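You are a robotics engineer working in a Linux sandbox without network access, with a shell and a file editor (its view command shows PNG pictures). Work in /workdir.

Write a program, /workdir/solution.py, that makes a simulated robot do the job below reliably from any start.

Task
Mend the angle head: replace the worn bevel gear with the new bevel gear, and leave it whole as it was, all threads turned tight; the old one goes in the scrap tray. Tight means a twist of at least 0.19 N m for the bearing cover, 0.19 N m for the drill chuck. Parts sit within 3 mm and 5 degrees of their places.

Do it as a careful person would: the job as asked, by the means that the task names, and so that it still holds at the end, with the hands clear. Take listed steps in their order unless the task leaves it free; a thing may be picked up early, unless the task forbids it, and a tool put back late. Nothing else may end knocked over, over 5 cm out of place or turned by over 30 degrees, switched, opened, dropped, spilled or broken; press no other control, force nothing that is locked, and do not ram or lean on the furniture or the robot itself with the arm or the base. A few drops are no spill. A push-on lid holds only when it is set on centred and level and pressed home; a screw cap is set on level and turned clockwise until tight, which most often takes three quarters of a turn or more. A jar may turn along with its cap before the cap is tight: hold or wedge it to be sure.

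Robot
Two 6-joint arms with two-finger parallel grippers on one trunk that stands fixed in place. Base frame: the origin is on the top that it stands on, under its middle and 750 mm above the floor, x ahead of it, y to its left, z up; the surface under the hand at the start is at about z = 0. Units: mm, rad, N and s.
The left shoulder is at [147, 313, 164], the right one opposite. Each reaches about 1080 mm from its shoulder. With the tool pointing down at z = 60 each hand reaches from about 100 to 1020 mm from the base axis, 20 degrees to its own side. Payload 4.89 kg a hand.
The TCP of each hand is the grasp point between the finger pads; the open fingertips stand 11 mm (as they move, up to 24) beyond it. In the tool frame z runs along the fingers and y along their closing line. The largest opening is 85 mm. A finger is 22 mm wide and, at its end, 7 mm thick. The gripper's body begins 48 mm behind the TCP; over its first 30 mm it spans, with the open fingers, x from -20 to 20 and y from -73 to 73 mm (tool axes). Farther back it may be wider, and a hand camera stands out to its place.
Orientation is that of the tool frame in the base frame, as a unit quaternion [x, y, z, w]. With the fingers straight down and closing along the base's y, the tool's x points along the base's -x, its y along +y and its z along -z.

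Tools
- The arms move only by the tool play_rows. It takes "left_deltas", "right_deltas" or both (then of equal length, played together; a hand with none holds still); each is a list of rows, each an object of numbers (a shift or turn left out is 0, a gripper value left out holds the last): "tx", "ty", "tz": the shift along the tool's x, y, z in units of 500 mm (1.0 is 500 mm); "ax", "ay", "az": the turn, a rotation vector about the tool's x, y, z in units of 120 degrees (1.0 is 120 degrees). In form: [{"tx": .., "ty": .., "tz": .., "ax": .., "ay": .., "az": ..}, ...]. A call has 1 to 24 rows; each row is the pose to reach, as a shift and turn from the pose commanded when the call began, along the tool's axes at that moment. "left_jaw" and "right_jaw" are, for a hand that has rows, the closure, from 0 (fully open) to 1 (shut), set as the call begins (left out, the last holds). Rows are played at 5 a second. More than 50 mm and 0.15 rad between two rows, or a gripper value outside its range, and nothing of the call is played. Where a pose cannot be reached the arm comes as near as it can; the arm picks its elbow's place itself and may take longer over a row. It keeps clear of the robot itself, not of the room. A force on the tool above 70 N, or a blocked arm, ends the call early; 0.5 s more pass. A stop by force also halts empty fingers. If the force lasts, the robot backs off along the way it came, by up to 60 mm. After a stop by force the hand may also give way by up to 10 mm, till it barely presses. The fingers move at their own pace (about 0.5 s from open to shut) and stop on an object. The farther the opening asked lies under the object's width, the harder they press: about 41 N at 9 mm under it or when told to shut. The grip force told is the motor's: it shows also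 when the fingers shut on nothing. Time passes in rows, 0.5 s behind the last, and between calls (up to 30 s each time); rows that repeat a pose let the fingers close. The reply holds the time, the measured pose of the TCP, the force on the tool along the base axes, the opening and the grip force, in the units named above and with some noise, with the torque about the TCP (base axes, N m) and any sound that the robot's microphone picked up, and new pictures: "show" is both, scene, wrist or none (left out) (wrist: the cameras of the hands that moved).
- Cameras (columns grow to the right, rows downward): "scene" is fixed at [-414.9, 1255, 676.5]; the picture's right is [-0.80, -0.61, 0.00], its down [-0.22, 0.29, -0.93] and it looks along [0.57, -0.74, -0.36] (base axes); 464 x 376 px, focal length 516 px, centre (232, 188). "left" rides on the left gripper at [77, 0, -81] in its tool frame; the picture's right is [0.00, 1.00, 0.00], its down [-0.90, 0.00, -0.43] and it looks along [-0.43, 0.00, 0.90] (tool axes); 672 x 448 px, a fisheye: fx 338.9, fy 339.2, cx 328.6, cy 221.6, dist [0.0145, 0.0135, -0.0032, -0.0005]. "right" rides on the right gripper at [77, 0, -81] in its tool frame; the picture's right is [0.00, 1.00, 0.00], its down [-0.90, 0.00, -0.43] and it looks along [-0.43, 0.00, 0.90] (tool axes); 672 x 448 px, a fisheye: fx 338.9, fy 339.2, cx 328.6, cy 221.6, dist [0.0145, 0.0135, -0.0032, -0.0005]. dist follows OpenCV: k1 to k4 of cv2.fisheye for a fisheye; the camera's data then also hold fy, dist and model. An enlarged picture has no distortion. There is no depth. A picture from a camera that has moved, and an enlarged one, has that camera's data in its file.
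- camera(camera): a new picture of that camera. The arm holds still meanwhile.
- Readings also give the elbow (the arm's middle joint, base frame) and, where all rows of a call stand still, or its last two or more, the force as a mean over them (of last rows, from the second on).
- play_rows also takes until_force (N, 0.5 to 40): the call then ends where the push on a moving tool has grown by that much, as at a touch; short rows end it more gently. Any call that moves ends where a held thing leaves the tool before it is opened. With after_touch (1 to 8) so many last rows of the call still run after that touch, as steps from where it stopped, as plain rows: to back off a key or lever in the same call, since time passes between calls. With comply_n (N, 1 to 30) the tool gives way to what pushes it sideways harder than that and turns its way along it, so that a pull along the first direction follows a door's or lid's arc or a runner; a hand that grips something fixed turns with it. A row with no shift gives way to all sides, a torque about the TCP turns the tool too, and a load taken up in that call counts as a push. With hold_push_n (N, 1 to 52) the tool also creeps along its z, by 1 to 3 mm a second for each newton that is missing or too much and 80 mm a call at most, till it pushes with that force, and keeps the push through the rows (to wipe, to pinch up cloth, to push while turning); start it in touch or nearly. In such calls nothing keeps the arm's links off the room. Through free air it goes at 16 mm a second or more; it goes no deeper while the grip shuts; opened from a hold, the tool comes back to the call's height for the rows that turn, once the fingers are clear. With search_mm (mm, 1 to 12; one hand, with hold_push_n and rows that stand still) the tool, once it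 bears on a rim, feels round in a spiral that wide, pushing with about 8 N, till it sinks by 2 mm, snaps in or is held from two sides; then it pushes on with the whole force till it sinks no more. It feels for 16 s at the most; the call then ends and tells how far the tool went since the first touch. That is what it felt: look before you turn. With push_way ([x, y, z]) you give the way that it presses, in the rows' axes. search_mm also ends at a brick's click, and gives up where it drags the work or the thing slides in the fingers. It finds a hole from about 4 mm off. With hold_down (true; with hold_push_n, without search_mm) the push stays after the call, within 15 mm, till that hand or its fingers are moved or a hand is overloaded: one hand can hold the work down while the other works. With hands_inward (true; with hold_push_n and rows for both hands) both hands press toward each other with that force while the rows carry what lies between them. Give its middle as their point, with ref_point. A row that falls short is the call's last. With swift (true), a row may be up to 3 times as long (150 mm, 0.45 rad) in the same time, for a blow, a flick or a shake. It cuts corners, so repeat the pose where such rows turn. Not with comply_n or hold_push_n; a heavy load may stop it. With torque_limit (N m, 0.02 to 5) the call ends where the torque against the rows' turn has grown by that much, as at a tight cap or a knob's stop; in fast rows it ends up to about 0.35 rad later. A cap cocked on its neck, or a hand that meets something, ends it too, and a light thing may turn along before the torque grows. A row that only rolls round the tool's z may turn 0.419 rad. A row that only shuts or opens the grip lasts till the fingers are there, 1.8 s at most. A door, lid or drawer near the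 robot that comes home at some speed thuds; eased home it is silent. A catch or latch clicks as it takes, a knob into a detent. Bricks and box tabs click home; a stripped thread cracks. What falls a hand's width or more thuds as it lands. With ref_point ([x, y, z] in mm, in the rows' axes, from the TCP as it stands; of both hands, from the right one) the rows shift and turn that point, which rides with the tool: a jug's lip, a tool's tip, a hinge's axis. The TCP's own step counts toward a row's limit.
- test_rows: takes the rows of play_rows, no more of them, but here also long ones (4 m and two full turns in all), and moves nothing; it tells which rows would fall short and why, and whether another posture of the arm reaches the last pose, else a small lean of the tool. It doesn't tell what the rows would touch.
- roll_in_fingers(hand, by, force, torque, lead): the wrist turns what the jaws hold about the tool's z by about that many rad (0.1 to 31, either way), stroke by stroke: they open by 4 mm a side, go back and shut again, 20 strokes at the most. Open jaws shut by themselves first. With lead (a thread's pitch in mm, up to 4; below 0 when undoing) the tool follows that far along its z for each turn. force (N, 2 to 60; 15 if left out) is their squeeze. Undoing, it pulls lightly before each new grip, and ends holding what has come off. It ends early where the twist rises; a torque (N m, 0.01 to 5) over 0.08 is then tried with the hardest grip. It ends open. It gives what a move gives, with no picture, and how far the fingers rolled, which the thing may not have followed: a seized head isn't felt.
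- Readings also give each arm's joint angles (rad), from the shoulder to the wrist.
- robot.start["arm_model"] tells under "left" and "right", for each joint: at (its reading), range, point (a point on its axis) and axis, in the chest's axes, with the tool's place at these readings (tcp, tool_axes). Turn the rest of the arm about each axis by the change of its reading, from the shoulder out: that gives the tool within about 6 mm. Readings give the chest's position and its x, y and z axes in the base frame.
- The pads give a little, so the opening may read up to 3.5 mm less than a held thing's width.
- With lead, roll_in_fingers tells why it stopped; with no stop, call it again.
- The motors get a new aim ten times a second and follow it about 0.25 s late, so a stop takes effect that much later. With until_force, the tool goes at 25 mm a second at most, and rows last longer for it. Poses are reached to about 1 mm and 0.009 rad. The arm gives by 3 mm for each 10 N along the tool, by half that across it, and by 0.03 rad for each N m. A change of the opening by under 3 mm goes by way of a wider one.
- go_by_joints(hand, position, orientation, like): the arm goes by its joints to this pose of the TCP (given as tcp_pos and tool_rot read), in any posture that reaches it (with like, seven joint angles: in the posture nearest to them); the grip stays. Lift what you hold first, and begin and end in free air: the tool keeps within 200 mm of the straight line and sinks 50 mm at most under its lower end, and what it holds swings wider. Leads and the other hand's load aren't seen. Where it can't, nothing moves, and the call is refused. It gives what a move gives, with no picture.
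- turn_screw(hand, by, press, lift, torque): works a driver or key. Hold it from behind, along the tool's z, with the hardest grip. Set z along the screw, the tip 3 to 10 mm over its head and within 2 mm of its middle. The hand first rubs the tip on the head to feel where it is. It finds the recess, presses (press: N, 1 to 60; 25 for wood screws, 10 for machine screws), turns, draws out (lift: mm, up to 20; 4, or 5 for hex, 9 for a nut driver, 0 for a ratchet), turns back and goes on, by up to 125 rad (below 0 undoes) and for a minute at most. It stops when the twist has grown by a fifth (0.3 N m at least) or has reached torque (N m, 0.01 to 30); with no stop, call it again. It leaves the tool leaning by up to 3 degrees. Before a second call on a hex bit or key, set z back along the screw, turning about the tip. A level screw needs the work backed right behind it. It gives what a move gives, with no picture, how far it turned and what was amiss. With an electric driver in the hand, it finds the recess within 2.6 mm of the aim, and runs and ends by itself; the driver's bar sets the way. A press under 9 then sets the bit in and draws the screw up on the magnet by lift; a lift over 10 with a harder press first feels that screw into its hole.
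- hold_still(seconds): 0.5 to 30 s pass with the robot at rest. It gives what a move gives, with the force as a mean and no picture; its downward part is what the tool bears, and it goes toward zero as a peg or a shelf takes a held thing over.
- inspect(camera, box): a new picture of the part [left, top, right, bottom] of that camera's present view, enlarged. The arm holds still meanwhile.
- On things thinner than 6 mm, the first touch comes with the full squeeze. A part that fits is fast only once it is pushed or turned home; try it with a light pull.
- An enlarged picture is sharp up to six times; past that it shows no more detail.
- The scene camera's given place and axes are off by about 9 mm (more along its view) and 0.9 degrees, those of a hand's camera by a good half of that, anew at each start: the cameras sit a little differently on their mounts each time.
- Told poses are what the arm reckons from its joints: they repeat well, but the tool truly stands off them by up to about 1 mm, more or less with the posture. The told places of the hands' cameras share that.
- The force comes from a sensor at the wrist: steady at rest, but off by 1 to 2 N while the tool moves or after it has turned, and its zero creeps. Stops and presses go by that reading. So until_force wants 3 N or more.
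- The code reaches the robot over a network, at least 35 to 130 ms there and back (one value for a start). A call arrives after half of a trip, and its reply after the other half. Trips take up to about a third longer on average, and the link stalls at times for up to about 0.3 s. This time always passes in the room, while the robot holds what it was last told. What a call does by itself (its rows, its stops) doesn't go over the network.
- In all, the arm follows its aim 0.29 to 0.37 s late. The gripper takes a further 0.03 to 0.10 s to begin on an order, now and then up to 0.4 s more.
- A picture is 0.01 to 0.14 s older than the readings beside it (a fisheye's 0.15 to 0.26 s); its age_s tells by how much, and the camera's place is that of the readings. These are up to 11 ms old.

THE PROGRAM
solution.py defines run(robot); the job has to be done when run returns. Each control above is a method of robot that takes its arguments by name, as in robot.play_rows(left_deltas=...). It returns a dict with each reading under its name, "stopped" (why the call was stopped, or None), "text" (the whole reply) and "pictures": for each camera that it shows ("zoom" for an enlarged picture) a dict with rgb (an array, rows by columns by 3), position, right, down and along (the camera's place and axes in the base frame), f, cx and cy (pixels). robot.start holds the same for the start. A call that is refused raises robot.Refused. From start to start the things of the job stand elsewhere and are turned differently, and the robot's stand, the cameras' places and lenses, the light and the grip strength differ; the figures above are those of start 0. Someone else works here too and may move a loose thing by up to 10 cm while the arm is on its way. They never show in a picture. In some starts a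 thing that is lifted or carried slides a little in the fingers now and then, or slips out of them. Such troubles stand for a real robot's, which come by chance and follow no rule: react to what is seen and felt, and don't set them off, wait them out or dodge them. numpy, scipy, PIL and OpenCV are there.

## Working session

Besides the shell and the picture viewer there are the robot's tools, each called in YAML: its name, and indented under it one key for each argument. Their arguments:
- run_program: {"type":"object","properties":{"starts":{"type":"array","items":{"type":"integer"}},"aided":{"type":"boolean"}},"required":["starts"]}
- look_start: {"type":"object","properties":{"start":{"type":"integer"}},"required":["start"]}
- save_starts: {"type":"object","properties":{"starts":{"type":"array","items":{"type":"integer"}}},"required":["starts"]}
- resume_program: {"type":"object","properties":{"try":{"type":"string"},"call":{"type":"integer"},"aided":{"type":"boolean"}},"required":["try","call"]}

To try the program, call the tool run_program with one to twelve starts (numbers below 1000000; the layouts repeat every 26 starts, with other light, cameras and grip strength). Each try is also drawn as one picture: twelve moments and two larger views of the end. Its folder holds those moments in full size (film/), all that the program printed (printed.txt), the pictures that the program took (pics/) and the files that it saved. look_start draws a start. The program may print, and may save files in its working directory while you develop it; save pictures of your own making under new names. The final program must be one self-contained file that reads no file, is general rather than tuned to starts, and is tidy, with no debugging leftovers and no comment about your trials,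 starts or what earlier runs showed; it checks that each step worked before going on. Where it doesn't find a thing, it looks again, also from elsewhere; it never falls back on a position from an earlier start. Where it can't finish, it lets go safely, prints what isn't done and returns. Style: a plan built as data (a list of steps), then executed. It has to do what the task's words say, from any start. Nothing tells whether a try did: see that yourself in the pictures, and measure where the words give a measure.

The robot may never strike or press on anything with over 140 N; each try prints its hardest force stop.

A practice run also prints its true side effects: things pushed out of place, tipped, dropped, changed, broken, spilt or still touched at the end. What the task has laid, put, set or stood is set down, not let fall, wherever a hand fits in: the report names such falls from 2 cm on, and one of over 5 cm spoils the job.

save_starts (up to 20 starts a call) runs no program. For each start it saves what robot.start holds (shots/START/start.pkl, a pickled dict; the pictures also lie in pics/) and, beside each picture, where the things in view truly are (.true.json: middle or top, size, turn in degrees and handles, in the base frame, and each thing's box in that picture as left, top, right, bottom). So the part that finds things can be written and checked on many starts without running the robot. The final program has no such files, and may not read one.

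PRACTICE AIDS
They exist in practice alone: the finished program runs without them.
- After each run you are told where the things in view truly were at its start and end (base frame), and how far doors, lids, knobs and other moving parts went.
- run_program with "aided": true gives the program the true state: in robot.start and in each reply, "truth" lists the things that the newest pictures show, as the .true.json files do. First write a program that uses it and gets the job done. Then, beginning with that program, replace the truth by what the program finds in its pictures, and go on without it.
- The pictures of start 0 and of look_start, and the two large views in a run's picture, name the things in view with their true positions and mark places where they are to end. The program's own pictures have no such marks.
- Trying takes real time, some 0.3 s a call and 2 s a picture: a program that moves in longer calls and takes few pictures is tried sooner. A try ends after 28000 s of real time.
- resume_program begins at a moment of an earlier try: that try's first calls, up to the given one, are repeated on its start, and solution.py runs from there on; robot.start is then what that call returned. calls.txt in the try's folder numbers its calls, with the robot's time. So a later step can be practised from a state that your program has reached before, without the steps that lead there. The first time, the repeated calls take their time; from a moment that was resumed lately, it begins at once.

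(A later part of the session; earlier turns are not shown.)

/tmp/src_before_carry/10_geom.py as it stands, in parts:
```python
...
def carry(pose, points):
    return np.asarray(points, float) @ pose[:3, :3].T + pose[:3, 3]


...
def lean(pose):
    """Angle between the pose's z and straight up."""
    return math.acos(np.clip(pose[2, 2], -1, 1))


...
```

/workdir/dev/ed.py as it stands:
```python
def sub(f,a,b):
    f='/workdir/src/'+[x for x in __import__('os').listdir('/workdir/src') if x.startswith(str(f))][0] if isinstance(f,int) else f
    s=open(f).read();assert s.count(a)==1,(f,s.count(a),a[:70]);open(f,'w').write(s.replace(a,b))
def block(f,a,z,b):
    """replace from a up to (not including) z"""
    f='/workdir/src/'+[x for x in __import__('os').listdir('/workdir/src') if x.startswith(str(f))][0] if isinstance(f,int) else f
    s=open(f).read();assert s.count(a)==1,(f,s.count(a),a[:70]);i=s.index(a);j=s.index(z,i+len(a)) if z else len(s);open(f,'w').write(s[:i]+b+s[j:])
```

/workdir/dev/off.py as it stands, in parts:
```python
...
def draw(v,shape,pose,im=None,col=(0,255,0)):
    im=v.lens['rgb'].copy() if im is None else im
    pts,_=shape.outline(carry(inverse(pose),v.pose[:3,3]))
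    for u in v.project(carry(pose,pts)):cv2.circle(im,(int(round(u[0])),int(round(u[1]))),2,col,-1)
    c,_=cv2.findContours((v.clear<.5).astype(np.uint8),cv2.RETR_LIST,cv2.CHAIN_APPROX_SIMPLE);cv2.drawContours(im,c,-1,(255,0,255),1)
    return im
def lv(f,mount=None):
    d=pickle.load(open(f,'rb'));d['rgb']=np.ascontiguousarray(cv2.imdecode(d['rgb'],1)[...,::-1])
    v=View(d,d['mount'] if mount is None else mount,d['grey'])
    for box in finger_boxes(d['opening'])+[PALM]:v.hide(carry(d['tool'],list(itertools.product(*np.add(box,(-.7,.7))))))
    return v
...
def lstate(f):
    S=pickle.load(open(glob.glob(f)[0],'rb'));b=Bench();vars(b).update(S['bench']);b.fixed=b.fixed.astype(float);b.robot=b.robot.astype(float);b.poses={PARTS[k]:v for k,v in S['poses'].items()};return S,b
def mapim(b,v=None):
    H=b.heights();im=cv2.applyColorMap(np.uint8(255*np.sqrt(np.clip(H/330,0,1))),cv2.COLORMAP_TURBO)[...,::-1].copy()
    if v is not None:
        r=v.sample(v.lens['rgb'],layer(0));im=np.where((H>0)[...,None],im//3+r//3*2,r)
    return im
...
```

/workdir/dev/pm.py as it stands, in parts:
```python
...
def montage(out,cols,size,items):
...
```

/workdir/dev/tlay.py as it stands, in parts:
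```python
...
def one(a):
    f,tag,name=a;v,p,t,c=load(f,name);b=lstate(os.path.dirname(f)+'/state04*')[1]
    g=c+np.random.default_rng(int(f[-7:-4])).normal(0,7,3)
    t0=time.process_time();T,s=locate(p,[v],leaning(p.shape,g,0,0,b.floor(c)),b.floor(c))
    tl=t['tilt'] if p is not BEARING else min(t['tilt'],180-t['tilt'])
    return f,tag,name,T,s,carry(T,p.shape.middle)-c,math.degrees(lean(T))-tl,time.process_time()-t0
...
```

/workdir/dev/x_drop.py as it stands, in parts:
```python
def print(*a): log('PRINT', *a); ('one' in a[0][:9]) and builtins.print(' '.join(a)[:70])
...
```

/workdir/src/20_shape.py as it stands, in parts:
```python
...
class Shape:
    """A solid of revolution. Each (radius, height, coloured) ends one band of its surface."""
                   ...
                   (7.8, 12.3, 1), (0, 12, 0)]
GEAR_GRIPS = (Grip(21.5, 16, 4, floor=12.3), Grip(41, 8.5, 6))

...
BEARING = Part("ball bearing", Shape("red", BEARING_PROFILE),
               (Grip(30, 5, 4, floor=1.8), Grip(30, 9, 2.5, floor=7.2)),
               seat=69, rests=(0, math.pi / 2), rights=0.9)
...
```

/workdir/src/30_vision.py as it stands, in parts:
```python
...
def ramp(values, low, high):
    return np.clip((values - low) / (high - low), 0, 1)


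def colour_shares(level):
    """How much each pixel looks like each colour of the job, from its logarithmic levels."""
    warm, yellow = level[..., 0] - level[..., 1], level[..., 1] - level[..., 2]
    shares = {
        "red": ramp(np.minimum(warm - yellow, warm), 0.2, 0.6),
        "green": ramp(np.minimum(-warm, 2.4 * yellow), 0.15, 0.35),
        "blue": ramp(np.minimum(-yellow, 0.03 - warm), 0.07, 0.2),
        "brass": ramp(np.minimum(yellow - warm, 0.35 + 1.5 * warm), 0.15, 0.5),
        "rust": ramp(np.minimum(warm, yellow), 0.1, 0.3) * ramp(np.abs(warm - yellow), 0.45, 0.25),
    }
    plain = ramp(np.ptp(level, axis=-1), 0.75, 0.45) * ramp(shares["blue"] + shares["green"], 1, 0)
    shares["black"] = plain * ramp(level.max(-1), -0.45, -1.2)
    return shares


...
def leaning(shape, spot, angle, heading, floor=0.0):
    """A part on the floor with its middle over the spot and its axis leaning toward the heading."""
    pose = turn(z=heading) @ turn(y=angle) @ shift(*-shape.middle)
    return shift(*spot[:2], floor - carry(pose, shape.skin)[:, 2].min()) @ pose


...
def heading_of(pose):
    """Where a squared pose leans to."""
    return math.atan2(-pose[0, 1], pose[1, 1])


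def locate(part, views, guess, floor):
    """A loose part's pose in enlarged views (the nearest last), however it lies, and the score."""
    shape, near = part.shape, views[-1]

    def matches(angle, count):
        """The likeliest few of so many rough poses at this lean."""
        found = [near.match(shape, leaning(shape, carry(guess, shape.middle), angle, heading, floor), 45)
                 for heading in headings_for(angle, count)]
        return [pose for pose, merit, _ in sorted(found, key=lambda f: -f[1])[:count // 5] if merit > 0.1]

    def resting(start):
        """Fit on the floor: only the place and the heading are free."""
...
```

run_program:
  starts: [520,521,522,523,524,525,526,527,528,529,530,531]

```text
start 520: the program ran to its end; ended at 641 s after 435 calls; force stops 0; side effects: none; picture: runs/022_start520/film.png
truly, at the start (base frame, mm): new bevel gear middle [216.0, 324.0, 12.0], turned 1.0 degrees; bearing cover middle [222.0, 460.0, 66.0], turned -90.0 degrees; drill chuck middle [222.0, 460.0, 116.0], turned -90.0 degrees; head scrap top [222.0, 70.0, 4.0], turned -92.0 degrees; leaflet middle [465.0, 378.0, 133.0], turned -94.0 degrees
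truly, at the end (base frame, mm): new bevel gear middle [222.0, 460.0, 58.0], turned 1.0 degrees; bearing cover middle [222.0, 460.0, 66.0], turned -61.0 degrees; drill chuck middle [222.0, 460.0, 116.0], turned 128.0 degrees; worn bevel gear middle [221.0, 57.0, 16.0], turned -105.0 degrees; head scrap top [222.0, 70.0, 4.0], turned -92.0 degrees; leaflet middle [465.0, 378.0, 133.0], turned -94.0 degrees; scrap tray middle [222.0, 70.0, 14.0], turned -92.0 degrees
The bearing cover is tight at 0.26 N m.
Setback in 'put the drill chuck on the spindle': the drill chuck is no longer where it was
Setback in 'put the drill chuck on the spindle': stopped in row 12 (right hand): the held thing left the tool; the commanded pose is now the measured one
The drill chuck is tight at 0.30 N m.
Done: the new gear is in, the head is closed tight and the worn gear is in the tray.

start 521: the program ran to its end; ended at 612 s after 421 calls; force stops 0; side effects: none; picture: runs/022_start521/film.png
truly, at the start (base frame, mm): new bevel gear middle [235.0, 197.0, 12.0], turned -127.0 degrees; bearing cover middle [222.0, 360.0, 66.0], turned -90.0 degrees; drill chuck middle [222.0, 360.0, 116.0], turned -90.0 degrees; head scrap top [222.0, -30.0, 4.0], turned -92.0 degrees; leaflet middle [469.0, 468.0, 133.0], turned -74.0 degrees
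truly, at the end (base frame, mm): new bevel gear middle [222.0, 360.0, 58.0], turned -114.0 degrees; bearing cover middle [222.0, 360.0, 66.0], turned 6.0 degrees; drill chuck middle [222.0, 360.0, 116.0], turned 60.0 degrees; worn bevel gear middle [222.0, -45.0, 16.0], turned -120.0 degrees; head scrap top [222.0, -30.0, 4.0], turned -92.0 degrees; scrap tray middle [222.0, -30.0, 14.0], turned -92.0 degrees; leaflet middle [469.0, 468.0, 133.0], turned -74.0 degrees
Setback in 'put the ball bearing on the spindle': the fingers didn't close on the ball bearing
The bearing cover is tight at 0.26 N m.
The drill chuck is tight at 0.33 N m.
Done: the new gear is in, the head is closed tight and the worn gear is in the tray.

start 522: the program ran to its end; ended at 703 s after 452 calls; force stops 0; side effects: none; picture: runs/022_start522/film.png
truly, at the start (base frame, mm): new bevel gear middle [264.0, 291.0, 12.0], turned 176.0 degrees; bearing cover middle [222.0, 460.0, 66.0], turned -90.0 degrees; drill chuck middle [222.0, 460.0, 116.0], turned -90.0 degrees; head scrap top [144.0, 135.0, 4.0], turned -98.0 degrees; leaflet middle [536.0, 453.0, 133.0], turned -84.0 degrees
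truly, at the end (base frame, mm): new bevel gear middle [222.0, 460.0, 58.0], turned 152.0 degrees; bearing cover middle [222.0, 460.0, 66.0], turned -56.0 degrees; drill chuck middle [222.0, 460.0, 116.0], turned -80.0 degrees; worn bevel gear middle [141.0, 113.0, 16.0], turned -75.0 degrees; head scrap top [144.0, 135.0, 4.0], turned -98.0 degrees; scrap tray middle [144.0, 135.0, 14.0], turned -98.0 degrees
Setback in 'put the new bevel gear on the spindle': stopped in row 9 (right hand): the held thing left the tool; the commanded pose is now the measured one
The bearing cover is tight at 0.31 N m.
The drill chuck is tight at 0.30 N m.
Done: the new gear is in, the head is closed tight and the worn gear is in the tray.

start 523: the program ran to its end; ended at 663 s after 418 calls; force stops 0; side effects: none; picture: runs/022_start523/film.png
truly, at the start (base frame, mm): new bevel gear middle [213.0, 279.0, 12.0], turned 134.0 degrees; bearing cover middle [222.0, 460.0, 66.0], turned -90.0 degrees; drill chuck middle [222.0, 460.0, 116.0], turned -90.0 degrees; head scrap top [222.0, 70.0, 4.0], turned -92.0 degrees; leaflet middle [523.0, 580.0, 133.0], turned -77.0 degrees; scrap tray middle [222.0, 70.0, 14.0], turned -92.0 degrees
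truly, at the end (base frame, mm): new bevel gear middle [222.0, 460.0, 58.0], turned 150.0 degrees; bearing cover middle [222.0, 460.0, 66.0], turned -49.0 degrees; drill chuck middle [222.0, 460.0, 116.0], turned 124.0 degrees; worn bevel gear middle [221.0, 53.0, 16.0], turned -120.0 degrees; head scrap top [222.0, 70.0, 4.0], turned -92.0 degrees; scrap tray middle [222.0, 70.0, 14.0], turned -92.0 degrees
Setback in 'put the bearing cover on the spindle': the fingers didn't close on the bearing cover
The bearing cover is tight at 0.28 N m.
The drill chuck is tight at 0.32 N m.
Done: the new gear is in, the head is closed tight and the worn gear is in the tray.

start 524: the program ran to its end; ended at 665 s after 451 calls; force stops 0; side effects: none; picture: runs/022_start524/film.png
truly, at the start (base frame, mm): new bevel gear middle [239.0, 190.0, 12.0], turned 90.0 degrees; bearing cover middle [222.0, 460.0, 66.0], turned -90.0 degrees; drill chuck middle [222.0, 460.0, 116.0], turned -90.0 degrees; head scrap top [111.0, 259.0, 4.0], turned 93.0 degrees; leaflet middle [533.0, 379.0, 133.0], turned -104.0 degrees
truly, at the end (base frame, mm): new bevel gear middle [222.0, 460.0, 58.0], turned 107.0 degrees; bearing cover middle [222.0, 460.0, 66.0], turned -51.0 degrees; drill chuck middle [222.0, 460.0, 116.0], turned -167.0 degrees; worn bevel gear middle [109.0, 255.0, 16.0], turned -105.0 degrees; head scrap top [111.0, 259.0, 4.0], turned 93.0 degrees; leaflet middle [533.0, 379.0, 133.0], turned -104.0 degrees; scrap tray middle [111.0, 259.0, 14.0], turned 93.0 degrees
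The bearing cover is tight at 0.31 N m.
Setback in 'put the drill chuck on the spindle': the drill chuck slipped out of the fingers
The drill chuck is tight at 0.33 N m.
Done: the new gear is in, the head is closed tight and the worn gear is in the tray.

start 525: the program ran to its end; ended at 579 s after 391 calls; force stops 0; side effects: none; picture: runs/022_start525/film.png
truly, at the start (base frame, mm): new bevel gear middle [261.0, 153.0, 12.0], turned 180.0 degrees; bearing cover middle [222.0, 360.0, 66.0], turned -90.0 degrees; drill chuck middle [222.0, 360.0, 116.0], turned -90.0 degrees; head scrap top [120.0, 137.0, 4.0], turned -85.0 degrees; leaflet middle [490.0, 418.0, 133.0], turned -83.0 degrees
truly, at the end (base frame, mm): new bevel gear middle [222.0, 360.0, 58.0], turned -169.0 degrees; bearing cover middle [222.0, 360.0, 66.0], turned 21.0 degrees; drill chuck middle [222.0, 360.0, 116.0], turned 61.0 degrees; worn bevel gear middle [119.0, 125.0, 16.0], turned -75.0 degrees; head scrap top [120.0, 137.0, 4.0], turned -85.0 degrees; scrap tray middle [120.0, 137.0, 14.0], turned -85.0 degrees; leaflet middle [490.0, 418.0, 133.0], turned -83.0 degrees
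The bearing cover is tight at 0.29 N m.
The drill chuck is tight at 0.30 N m.
Done: the new gear is in, the head is closed tight and the worn gear is in the tray.

start 526: the program ran to its end; ended at 641 s after 412 calls; force stops 0; side effects: none; picture: runs/022_start526/film.png
truly, at the start (base frame, mm): new bevel gear middle [156.0, 180.0, 12.0], turned 46.0 degrees; bearing cover middle [222.0, 460.0, 66.0], turned -90.0 degrees; drill chuck middle [222.0, 460.0, 116.0], turned -90.0 degrees; head scrap top [288.0, 289.0, 4.0], turned -173.0 degrees; leaflet middle [547.0, 419.0, 133.0], turned -105.0 degrees
truly, at the end (base frame, mm): bearing cover middle [222.0, 460.0, 66.0], turned -55.0 degrees; drill chuck middle [222.0, 460.0, 116.0], turned -59.0 degrees; worn bevel gear middle [287.0, 287.0, 16.0], turned -105.0 degrees; head scrap top [288.0, 289.0, 4.0], turned -173.0 degrees; scrap tray middle [288.0, 289.0, 14.0], turned -173.0 degrees
The bearing cover is tight at 0.31 N m.
The drill chuck is tight at 0.30 N m.
Done: the new gear is in, the head is closed tight and the worn gear is in the tray.

start 527: the program ran to its end; ended at 573 s after 399 calls; force stops 0; side effects: none; picture: runs/022_start527/film.png
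truly, at the start (base frame, mm): new bevel gear middle [221.0, 196.0, 12.0], turned 66.0 degrees; bearing cover middle [222.0, 360.0, 66.0], turned -90.0 degrees; drill chuck middle [222.0, 360.0, 116.0], turned -90.0 degrees; head scrap top [222.0, -30.0, 4.0], turned -92.0 degrees; scrap tray middle [222.0, -30.0, 14.0], turned -92.0 degrees; leaflet middle [535.0, 394.0, 133.0], turned -108.0 degrees
truly, at the end (base frame, mm): new bevel gear middle [222.0, 360.0, 58.0], turned 76.0 degrees; bearing cover middle [222.0, 360.0, 66.0], turned 19.0 degrees; drill chuck middle [222.0, 360.0, 116.0], turned 57.0 degrees; worn bevel gear middle [221.0, -43.0, 16.0], turned -120.0 degrees; head scrap top [222.0, -30.0, 4.0], turned -92.0 degrees; scrap tray middle [222.0, -30.0, 14.0], turned -92.0 degrees; leaflet middle [535.0, 394.0, 133.0], turned -108.0 degrees
The bearing cover is tight at 0.27 N m.
The drill chuck is tight at 0.34 N m.
Done: the new gear is in, the head is closed tight and the worn gear is in the tray.

start 528: the program ran to its end; ended at 639 s after 431 calls; force stops 0; side effects: none; picture: runs/022_start528/film.png
truly, at the start (base frame, mm): new bevel gear middle [207.0, 136.0, 12.0], turned -110.0 degrees; bearing cover middle [222.0, 460.0, 66.0], turned -90.0 degrees; drill chuck middle [222.0, 460.0, 116.0], turned -90.0 degrees; head scrap top [262.0, 315.0, 4.0], turned 59.0 degrees; leaflet middle [546.0, 377.0, 133.0], turned -76.0 degrees
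truly, at the end (base frame, mm): new bevel gear middle [222.0, 460.0, 58.0], turned -98.0 degrees; bearing cover middle [222.0, 460.0, 66.0], turned -34.0 degrees; drill chuck middle [222.0, 460.0, 116.0], turned -52.0 degrees; worn bevel gear middle [253.0, 299.0, 16.0], turned -105.0 degrees; head scrap top [262.0, 315.0, 4.0], turned 59.0 degrees; scrap tray middle [262.0, 315.0, 14.0], turned 59.0 degrees; leaflet middle [546.0, 377.0, 133.0], turned -76.0 degrees
The bearing cover is tight at 0.32 N m.
Setback in 'put the drill chuck on the spindle': the drill chuck is no longer where it was
The drill chuck is tight at 0.30 N m.
Done: the new gear is in, the head is closed tight and the worn gear is in the tray.

start 529: the program ran to its end; ended at 599 s after 406 calls; force stops 0; side effects: none; picture: runs/022_start529/film.png
truly, at the start (base frame, mm): new bevel gear middle [259.0, 362.0, 12.0], turned 55.0 degrees; bearing cover middle [222.0, 460.0, 66.0], turned -90.0 degrees; drill chuck middle [222.0, 460.0, 116.0], turned -90.0 degrees; head scrap top [278.0, 240.0, 4.0], turned -11.0 degrees; leaflet middle [514.0, 499.0, 133.0], turned -80.0 degrees; scrap tray middle [278.0, 240.0, 14.0], turned -11.0 degrees
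truly, at the end (base frame, mm): new bevel gear middle [222.0, 460.0, 58.0], turned 63.0 degrees; bearing cover middle [222.0, 460.0, 66.0], turned -48.0 degrees; drill chuck middle [222.0, 460.0, 116.0], turned -79.0 degrees; worn bevel gear middle [267.0, 238.0, 16.0], turned -105.0 degrees; head scrap top [278.0, 240.0, 4.0], turned -11.0 degrees; scrap tray middle [278.0, 240.0, 14.0], turned -11.0 degrees
The bearing cover is tight at 0.34 N m.
The drill chuck is tight at 0.26 N m.
Done: the new gear is in, the head is closed tight and the worn gear is in the tray.

start 530: the program ran to its end; ended at 662 s after 442 calls; force stops 0; side effects: none; picture: runs/022_start530/film.png
truly, at the start (base frame, mm): new bevel gear middle [192.0, 204.0, 12.0], turned -12.0 degrees; bearing cover middle [222.0, 360.0, 66.0], turned -90.0 degrees; drill chuck middle [222.0, 360.0, 116.0], turned -90.0 degrees; head scrap top [222.0, -30.0, 4.0], turned -92.0 degrees; leaflet middle [507.0, 429.0, 133.0], turned -82.0 degrees; scrap tray middle [222.0, -30.0, 14.0], turned -92.0 degrees
truly, at the end (base frame, mm): new bevel gear middle [222.0, 360.0, 58.0], turned -2.0 degrees; bearing cover middle [222.0, 360.0, 66.0], turned 145.0 degrees; drill chuck middle [222.0, 360.0, 116.0], turned -111.0 degrees; worn bevel gear middle [222.0, -44.0, 16.0], turned -90.0 degrees; head scrap top [222.0, -30.0, 4.0], turned -92.0 degrees; scrap tray middle [222.0, -30.0, 14.0], turned -92.0 degrees; leaflet middle [507.0, 429.0, 133.0], turned -82.0 degrees
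Setback in 'take the ball bearing off and stand it aside': stopped in row 9 (right hand): the held thing left the tool; the commanded pose is now the measured one
Setback in 'put the new bevel gear on the spindle': the fingers didn't close on the new bevel gear
Setback in 'put the bearing cover on the spindle': stopped in row 8 (right hand): the held thing left the tool; the commanded pose is now the measured one
The bearing cover is tight at 0.28 N m.
The drill chuck is tight at 0.33 N m.
Done: the new gear is in, the head is closed tight and the worn gear is in the tray.

start 531: the program ran to its end; ended at 590 s after 385 calls; force stops 0; side effects: none; picture: runs/022_start531/film.png
truly, at the start (base frame, mm): new bevel gear middle [360.0, 312.0, 12.0], turned -177.0 degrees; bearing cover middle [222.0, 460.0, 66.0], turned -90.0 degrees; drill chuck middle [222.0, 460.0, 116.0], turned -90.0 degrees; head scrap top [166.0, 102.0, 4.0], turned -90.0 degrees; leaflet middle [509.0, 428.0, 133.0], turned -93.0 degrees; scrap tray middle [166.0, 102.0, 14.0], turned -90.0 degrees
truly, at the end (base frame, mm): new bevel gear middle [222.0, 460.0, 58.0], turned -99.0 degrees; bearing cover middle [222.0, 460.0, 66.0], turned -58.0 degrees; drill chuck middle [222.0, 460.0, 116.0], turned -66.0 degrees; worn bevel gear middle [165.0, 80.0, 16.0], turned -75.0 degrees; head scrap top [166.0, 102.0, 4.0], turned -90.0 degrees; scrap tray middle [166.0, 102.0, 14.0], turned -90.0 degrees; leaflet middle [509.0, 428.0, 133.0], turned -93.0 degrees
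The bearing cover is tight at 0.34 N m.
The drill chuck is tight at 0.33 N m.
Done: the new gear is in, the head is closed tight and the worn gear is in the tray.
```

View /workdir/runs/022_start526/film.png

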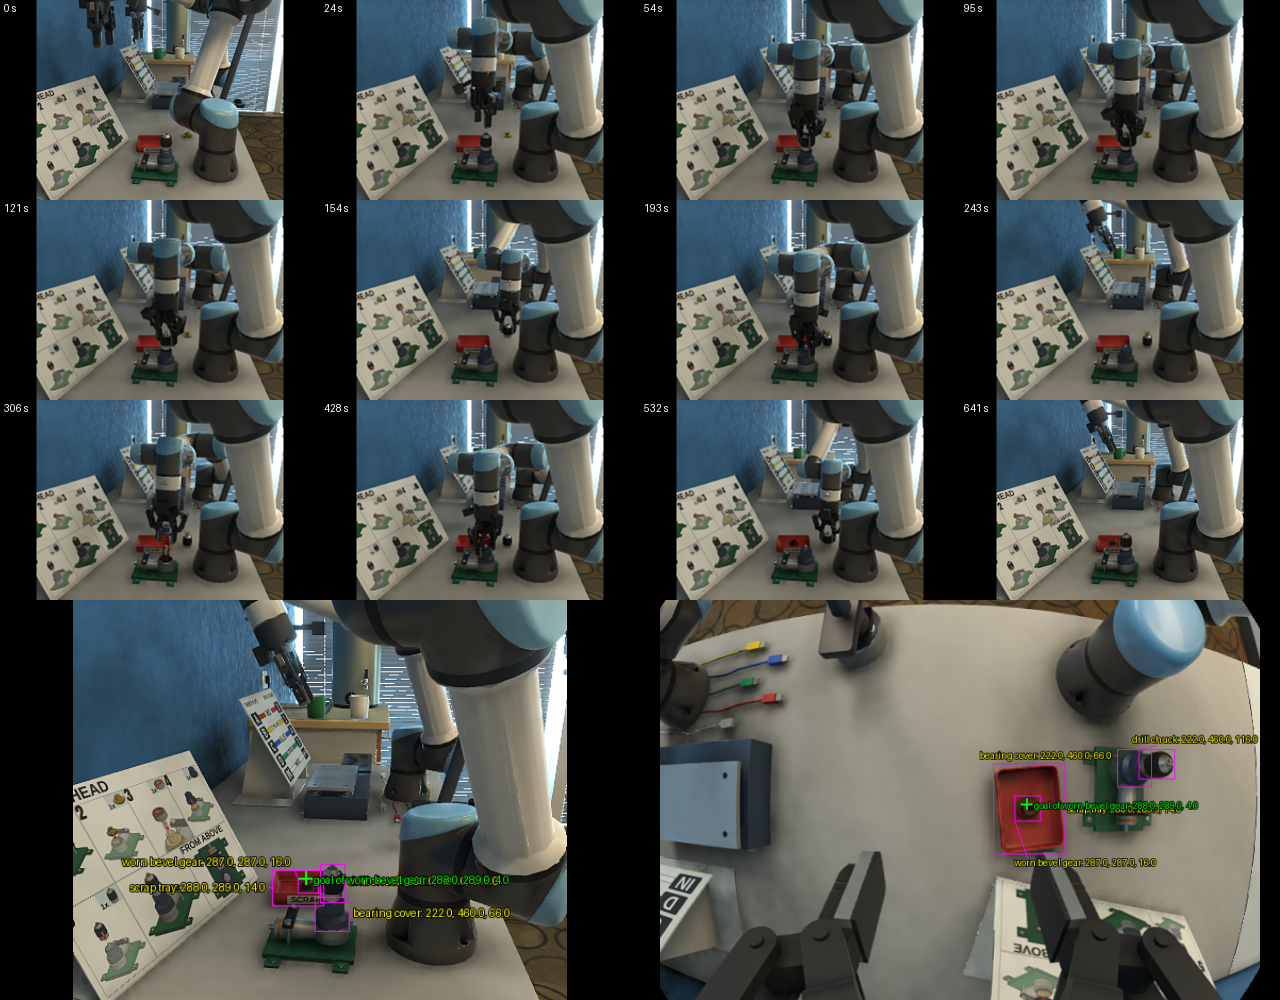

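```bash
cd /workdir; ls runs/022_start526 | head -20; ls runs/022_start526/pics | wc -l; head -30 runs/022_start521/calls.txt; df -h /workdir | tail -1; cp solution.py dev/solution_v1_clean.txt
```

```text
calls.txt
film
film.png
pics
printed.txt
solution.py
118
1 1.5 s go_by_joints
2 3.4 s go_by_joints
3 5.2 s go_by_joints
4 7.1 s go_by_joints
5 8.0 s play_rows
6 8.0 s test_rows
7 9.6 s play_rows
8 9.6 s camera
9 9.8 s test_rows
10 11.8 s play_rows
11 11.9 s camera
12 12.3 s test_rows
13 13.7 s play_rows
14 13.8 s inspect
15 13.9 s test_rows
16 17.0 s play_rows
17 20.0 s play_rows
18 22.5 s play_rows
19 22.5 s inspect
20 22.7 s test_rows
21 25.8 s play_rows
22 25.8 s inspect
23 26.0 s test_rows
24 29.0 s play_rows
25 29.1 s inspect
26 29.6 s test_rows
27 32.5 s play_rows
28 32.6 s camera
29 32.7 s inspect
30 33.0 s test_rows
/dev/vda        252G  7.7G   74G  10% /
```

```bash
cd /workdir; cat dev/pm.py; ls runs/022_start521/pics | tr '\n' ' ' | cut -c1-1500; echo; python3 - <<'E'
import sys; sys.path.insert(0,'dev')
from off import *
it=[]
for s,lo,hi in((521,-24,-12),(523,-17,-5)):
    fs=sorted(glob.glob('runs/022_start%d/pics/*.png'%s))[lo:hi]
    it+=[(cv2.imread(f)[...,::-1],'%d %s'%(s,os.path.basename(f))) for f in fs]
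montage('a',6,260,it)
E
```

```text
import sys,cv2,numpy as np,os,pickle
# usage: pm.py out cols size pkl files...
def montage(out,cols,size,items):
    ims=[]
    for im,lab in items:
        h,w=im.shape[:2];k=size/max(h,w)
        ims.append((cv2.resize(im,(int(w*k),int(h*k)),interpolation=cv2.INTER_AREA),lab))
    H=max(i.shape[0] for i,_ in ims);W=max(i.shape[1] for i,_ in ims);T=[]
    for im,lab in ims:
        t=np.zeros((H,W,3),np.uint8);t[:im.shape[0],:im.shape[1]]=im
        cv2.putText(t,lab,(3,14),0,0.45,(255,255,0),1);T.append(t)
    while len(T)%cols:T.append(np.zeros_like(T[0]))
    cv2.imwrite(f'/workdir/view/{out}.png',np.vstack([np.hstack(T[i:i+cols]) for i in range(0,len(T),cols)])[...,::-1])
if __name__=='__main__':
    montage(sys.argv[1],int(sys.argv[2]),int(sys.argv[3]),[(pickle.load(open(f,'rb'))['rgb'],f.split('start')[1].split('/')[0]+':'+os.path.basename(f)[:-4]) for f in sys.argv[4:]])
000_left.json 000_left.png 000_right.json 000_right.png 000_scene.json 000_scene.png 009_right.json 009_right.png 013_right.json 013_right.png 016_zoom.json 016_zoom.png 023_zoom.json 023_zoom.png 026_zoom.json 026_zoom.png 030_zoom.json 030_zoom.png 033_right.json 033_right.png 034_zoom.json 034_zoom.png 096_right.json 096_right.png 097_zoom.json 097_zoom.png 101_zoom.json 101_zoom.png 111_zoom.json 111_zoom.png 118_zoom.json 118_zoom.png 164_right.json 164_right.png 165_zoom.json 165_zoom.png 168_zoom.json 168_zoom.png 178_zoom.json 178_zoom.png 185_zoom.json 185_zoom.png 188_right.json 188_right.png 189_zoom.json 189_zoom.png 192_zoom.json 192_zoom.png 202_zoom.json 202_zoom.png 209_zoom.json 209_zoom.png 212_right.json 212_right.png 213_right.json 213_right.png 214_zoom.json 214_zoom.png 217_zoom.json 217_zoom.png 227_zoom.json 227_zoom.png 234_zoom.json 234_zoom.png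 237_right.json 237_right.png 238_right.json 238_right.png 239_zoom.json 239_zoom.png 242_zoom.json 242_zoom.png 252_zoom.json 252_zoom.png 257_zoom.json 257_zoom.png 261_right.json 261_right.png 262_zoom.json 262_zoom.png 265_zoom.json 265_zoom.png 275_right.json 275_right.png 276_zoom.json 276_zoom.png 280_zoom.json 280_zoom.png 289_zoom.json 289_zoom.png 295_zoom.json 295_zoom.png 298_right.json 298_right.png 299_zoom.json 299_zoom.png 302_zoom.json 302_zoom.png 312_zoom.json 312_zoom.png 317_zoom.json 317_zoom.png 368_zoom.json 368_zoom.png 372_right.json 372_right.png 373_zoom.json 373_zoom.png 376_zoom.j
```

View /workdir/view/a.png

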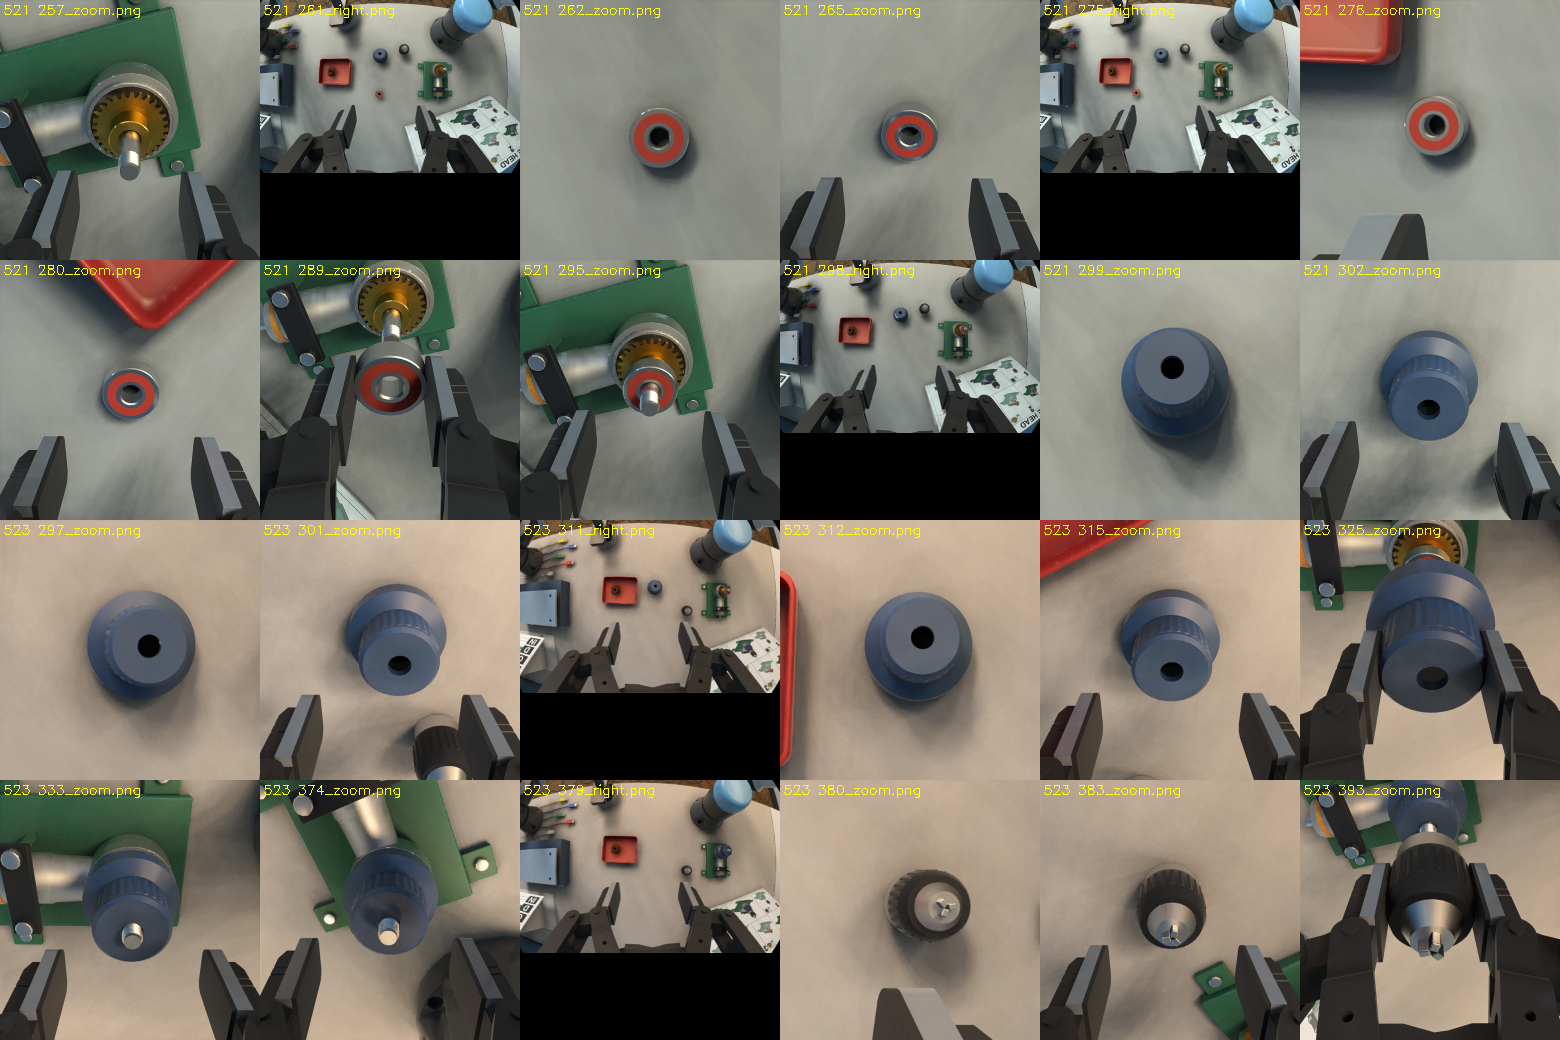

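```bash
cd /workdir; grep -n -A32 "DROP ball" runs/021_start332/log.txt | cut -c1-190 | tail -40
```

```text
49:362.0 c239 DROP ball bearing from [206.4 248.1  44.2] axis [222.4 359.8]
50-362.0 c239 PRINT Setback in 'put the ball bearing on the spindle': dropped by the test
51-368.2 c245 measure v41 ball bearing far loc 0.00 [  99.  -267.     6.2] ln0 hd0 TRUE [211.0, 239.0, 19.0] ln90 2.2s
52-368.2 c246 measure v42 ball bearing far loc 0.00 [203.4 268.2   6.2] ln0 hd0 TRUE [211.0, 239.0, 19.0] ln90 2.0s
53-368.2 c247 measure v43 ball bearing far loc 0.72 [ 113.3 -322.8   17.1] ln57 hd179 TRUE [211.0, 239.0, 19.0] ln90 2.0s
54-368.2 c248 measure v44 ball bearing far loc 0.00 [306.  222.    6.2] ln0 hd0 TRUE [211.0, 239.0, 19.0] ln90 1.9s
55-368.2 c249 measure v45 ball bearing far loc 0.29 [206.  175.8  13.3] ln39 hd-136 TRUE [211.0, 239.0, 19.0] ln90 1.7s
56-380.1 c253 measure v47 ball bearing far loc 0.00 [  99.  -270.     6.2] ln0 hd0 TRUE [211.0, 239.0, 19.0] ln90 2.1s
57-380.1 c254 measure v48 ball bearing far loc 0.00 [203.4 268.2   6.2] ln0 hd0 TRUE [211.0, 239.0, 19.0] ln90 2.1s
58-380.1 c255 measure v49 ball bearing far loc 0.87 [ 112.6 -329.7   17.1] ln58 hd180 TRUE [211.0, 239.0, 19.0] ln90 2.2s
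59-380.1 c255 PRINT Setback in 'put the ball bearing on the spindle': the hand can't get a useful hold of the ball bearing
60-390.6 c261 measure v51 ball bearing far loc 0.63 [ 113.3 -321.3   16.1] ln57 hd179 TRUE [211.0, 239.0, 19.0] ln90 2.0s
61-390.6 c262 measure v52 ball bearing far loc 0.87 [ 113.7 -322.8   17.1] ln58 hd178 TRUE [211.0, 239.0, 19.0] ln90 2.1s
62-390.6 c262 PRINT Setback in 'put the ball bearing on the spindle': the hand can't get a useful hold of the ball bearing
63-397.2 c266 measure v54 ball bearing far loc 0.00 [  99.  -267.     6.2] ln0 hd0 TRUE [211.0, 239.0, 19.0] ln90 2.0s
64-397.2 c267 measure v55 ball bearing far loc 0.72 [ 113.6 -321.5   17.1] ln58 hd178 TRUE [211.0, 239.0, 19.0] ln90 2.1s
65-397.2 c268 measure v56 ball bearing far loc 0.86 [ 113.7 -322.8   17. ] ln57 hd178 TRUE [211.0, 239.0, 19.0] ln90 2.0s
66-397.2 c268 PRINT Setback in 'put the ball bearing on the spindle': the hand can't get a useful hold of the ball bearing
67-405.8 c272 measure v58 ball bearing far loc 0.00 [  99.  -267.     6.2] ln0 hd0 TRUE [211.0, 239.0, 19.0] ln90 2.0s
68-405.8 c273 measure v59 ball bearing far loc 0.79 [ 113.7 -322.5   17.1] ln57 hd178 TRUE [211.0, 239.0, 19.0] ln90 2.0s
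69-405.8 c274 measure v60 ball bearing far loc 0.79 [ 113.5 -322.8   16.7] ln57 hd179 TRUE [211.0, 239.0, 19.0] ln90 1.9s
70-405.8 c275 measure v61 ball bearing far loc 0.00 [303.  222.    6.2] ln0 hd0 TRUE [211.0, 239.0, 19.0] ln90 1.9s
71-405.8 c276 measure v62 ball bearing far loc 0.32 [200.4 174.7  20.1] ln54 hd-34 TRUE [211.0, 239.0, 19.0] ln90 2.0s
72-417.7 c280 measure v64 ball bearing far loc 0.01 [  94.4 -328.8    6.2] ln0 hd0 TRUE [211.0, 239.0, 19.0] ln90 1.8s
73-417.7 c281 measure v65 ball bearing far loc 0.85 [ 112.9 -329.3   17.3] ln58 hd180 TRUE [211.0, 239.0, 19.0] ln90 1.9s
74-417.7 c281 PRINT Setback in 'put the ball bearing on the spindle': the hand can't get a useful hold of the ball bearing
75-425.4 c287 measure v67 ball bearing far loc 0.00 [  99.  -267.     6.2] ln0 hd0 TRUE [211.0, 239.0, 19.0] ln90 1.9s
76-425.4 c288 measure v68 ball bearing far loc 0.84 [ 113.  -323.6   16.9] ln57 hd179 TRUE [211.0, 239.0, 19.0] ln90 2.0s
77-425.4 c288 PRINT Setback in 'put the ball bearing on the spindle': the hand can't get a useful hold of the ball bearing
78-431.6 c290 STEP take the hand clear
79-432.6 c292 PRINT Not done: put the ball bearing on the spindle; put the bearing cover on the spindle; screw the bearing cover tight; put the drill chuck on the spindle; screw the drill ch
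```

```bash
cd /workdir; python3 - <<'E'
import sys; sys.path.insert(0,'dev')
from off import *
d='runs/021_start332/'
S,b=lstate(d+'state09*')
it=[(lv(d+'v%03d.pkl'%n).lens['rgb'],str(n)) for n in (40,42,45,46,48,49)]
v=lv(d+'v040.pkl');it+=[(mapim(b,v),'map'),(np.dstack([b.clutter*200]*3).astype(np.uint8),'clutter')]
montage('a',4,390,it)
E
```

```text
(no output)
```

View /workdir/view/a.png

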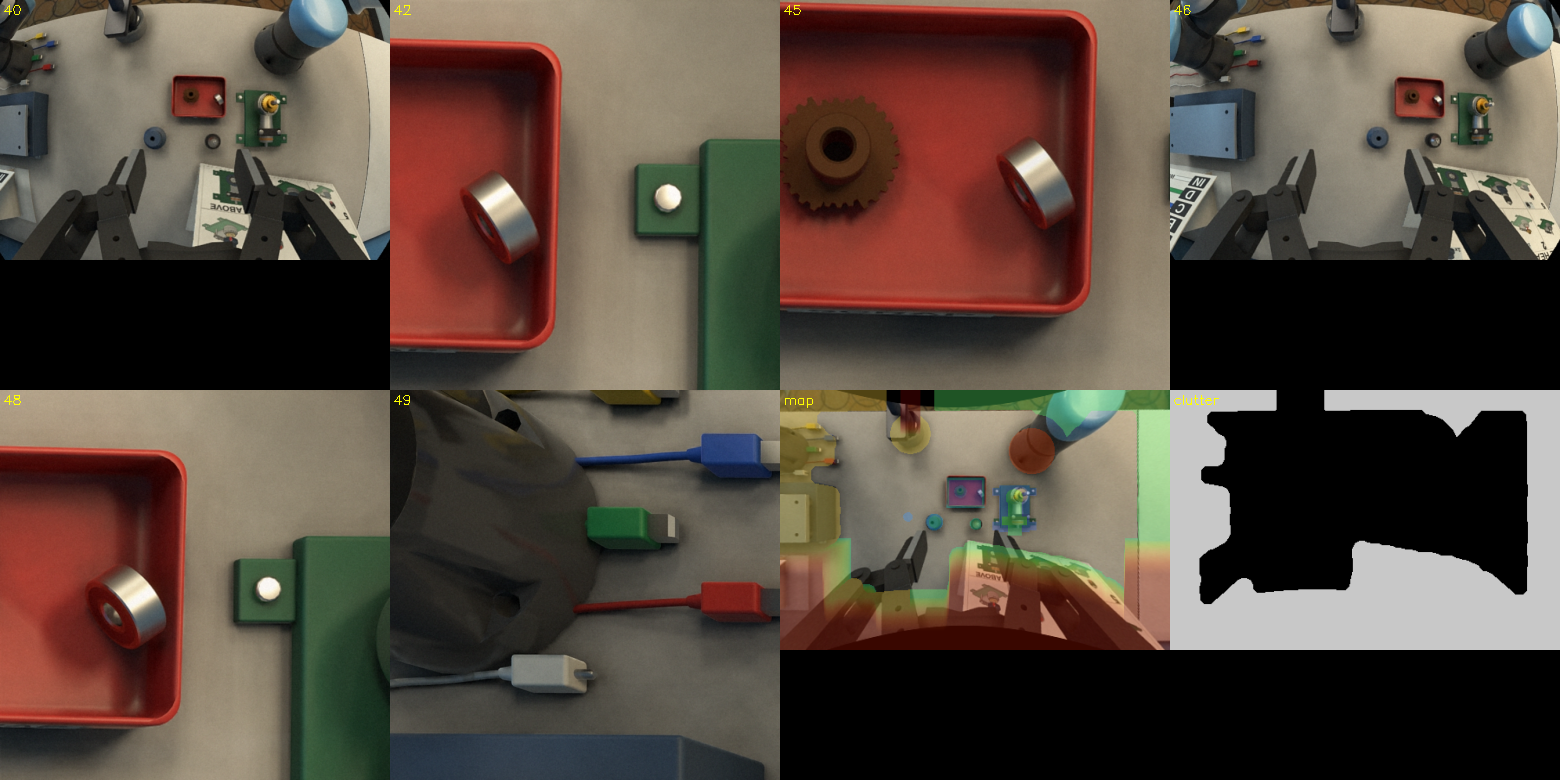

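```bash
cd /workdir; cp -r src dev/src_v1; python3 - <<'E'
import sys; sys.path.insert(0,'dev')
from ed import *
sub(20,'''GEAR_GRIPS = (''','''BEARING_RIM = Shape("steel", [(0, 0, 0), (15, 0, 0), (15, 12.3, 1), (0, 12.3, 0)])
GEAR_GRIPS = (''')
sub(30,'''    shares["black"] = plain * ramp(level.max(-1), -0.45, -1.2)
''','''    shares["black"] = plain * ramp(level.max(-1), -0.45, -1.2)
    shares["steel"] = ramp(shares["red"] + shares["rust"], 1, 0)
''')
sub(30,'''def locate(part, views, guess, floor):
    """A loose part's pose in enlarged views (the nearest last), however it lies, and the score."""
    shape, near = part.shape, views[-1]
''','''def locate(part, shape, views, guess, floor):
    """A loose part's pose in enlarged views (the nearest last), however it lies, and the score."""
    near = views[-1]
''')
E
sed -i 's/T,s=locate(p,\[v\]/T,s=locate(p,p.shape,[v]/' dev/tlay.py
python3 - <<'E'
import sys; sys.path.insert(0,'dev')
from off import *
d='runs/021_start332/'
S,b=lstate(d+'state09*');it=[]
for n in (42,45,48,62):
    v=lv(d+'v%03d.pkl'%n)
    T,s=locate(BEARING,BEARING_RIM,[v],leaning(BEARING.shape,(205,232),0,0,4),4)
    print(n,s,carry(T,BEARING.shape.middle),lean(T),heading_of(T))
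    it+=[(draw(v,BEARING_RIM,T),str(n)),(np.uint8(255*np.dstack([v.shares['steel']]*3)),'')]
montage('a',4,390,it)
E
grep -l "ball bearing.*TRUE \[.*, \(10\|19\).0\]" runs/*/log.txt
```

```text
42 0.9090909090909091 [210.58 239.36  19.  ] 1.5707963267948966 2.1587735170658475
45 0.9285714285714286 [210.43 239.16  19.  ] 1.5707963267948966 -0.9737793079365875
48 0.9732142857142857 [209.74 239.2   19.  ] 1.5707963267948966 -0.9838601570180636
62 0.9090909090909091 [210.89 239.38  19.  ] 1.5707963267948966 2.166172281330554
runs/018_start276/log.txt
runs/021_start332/log.txt
```

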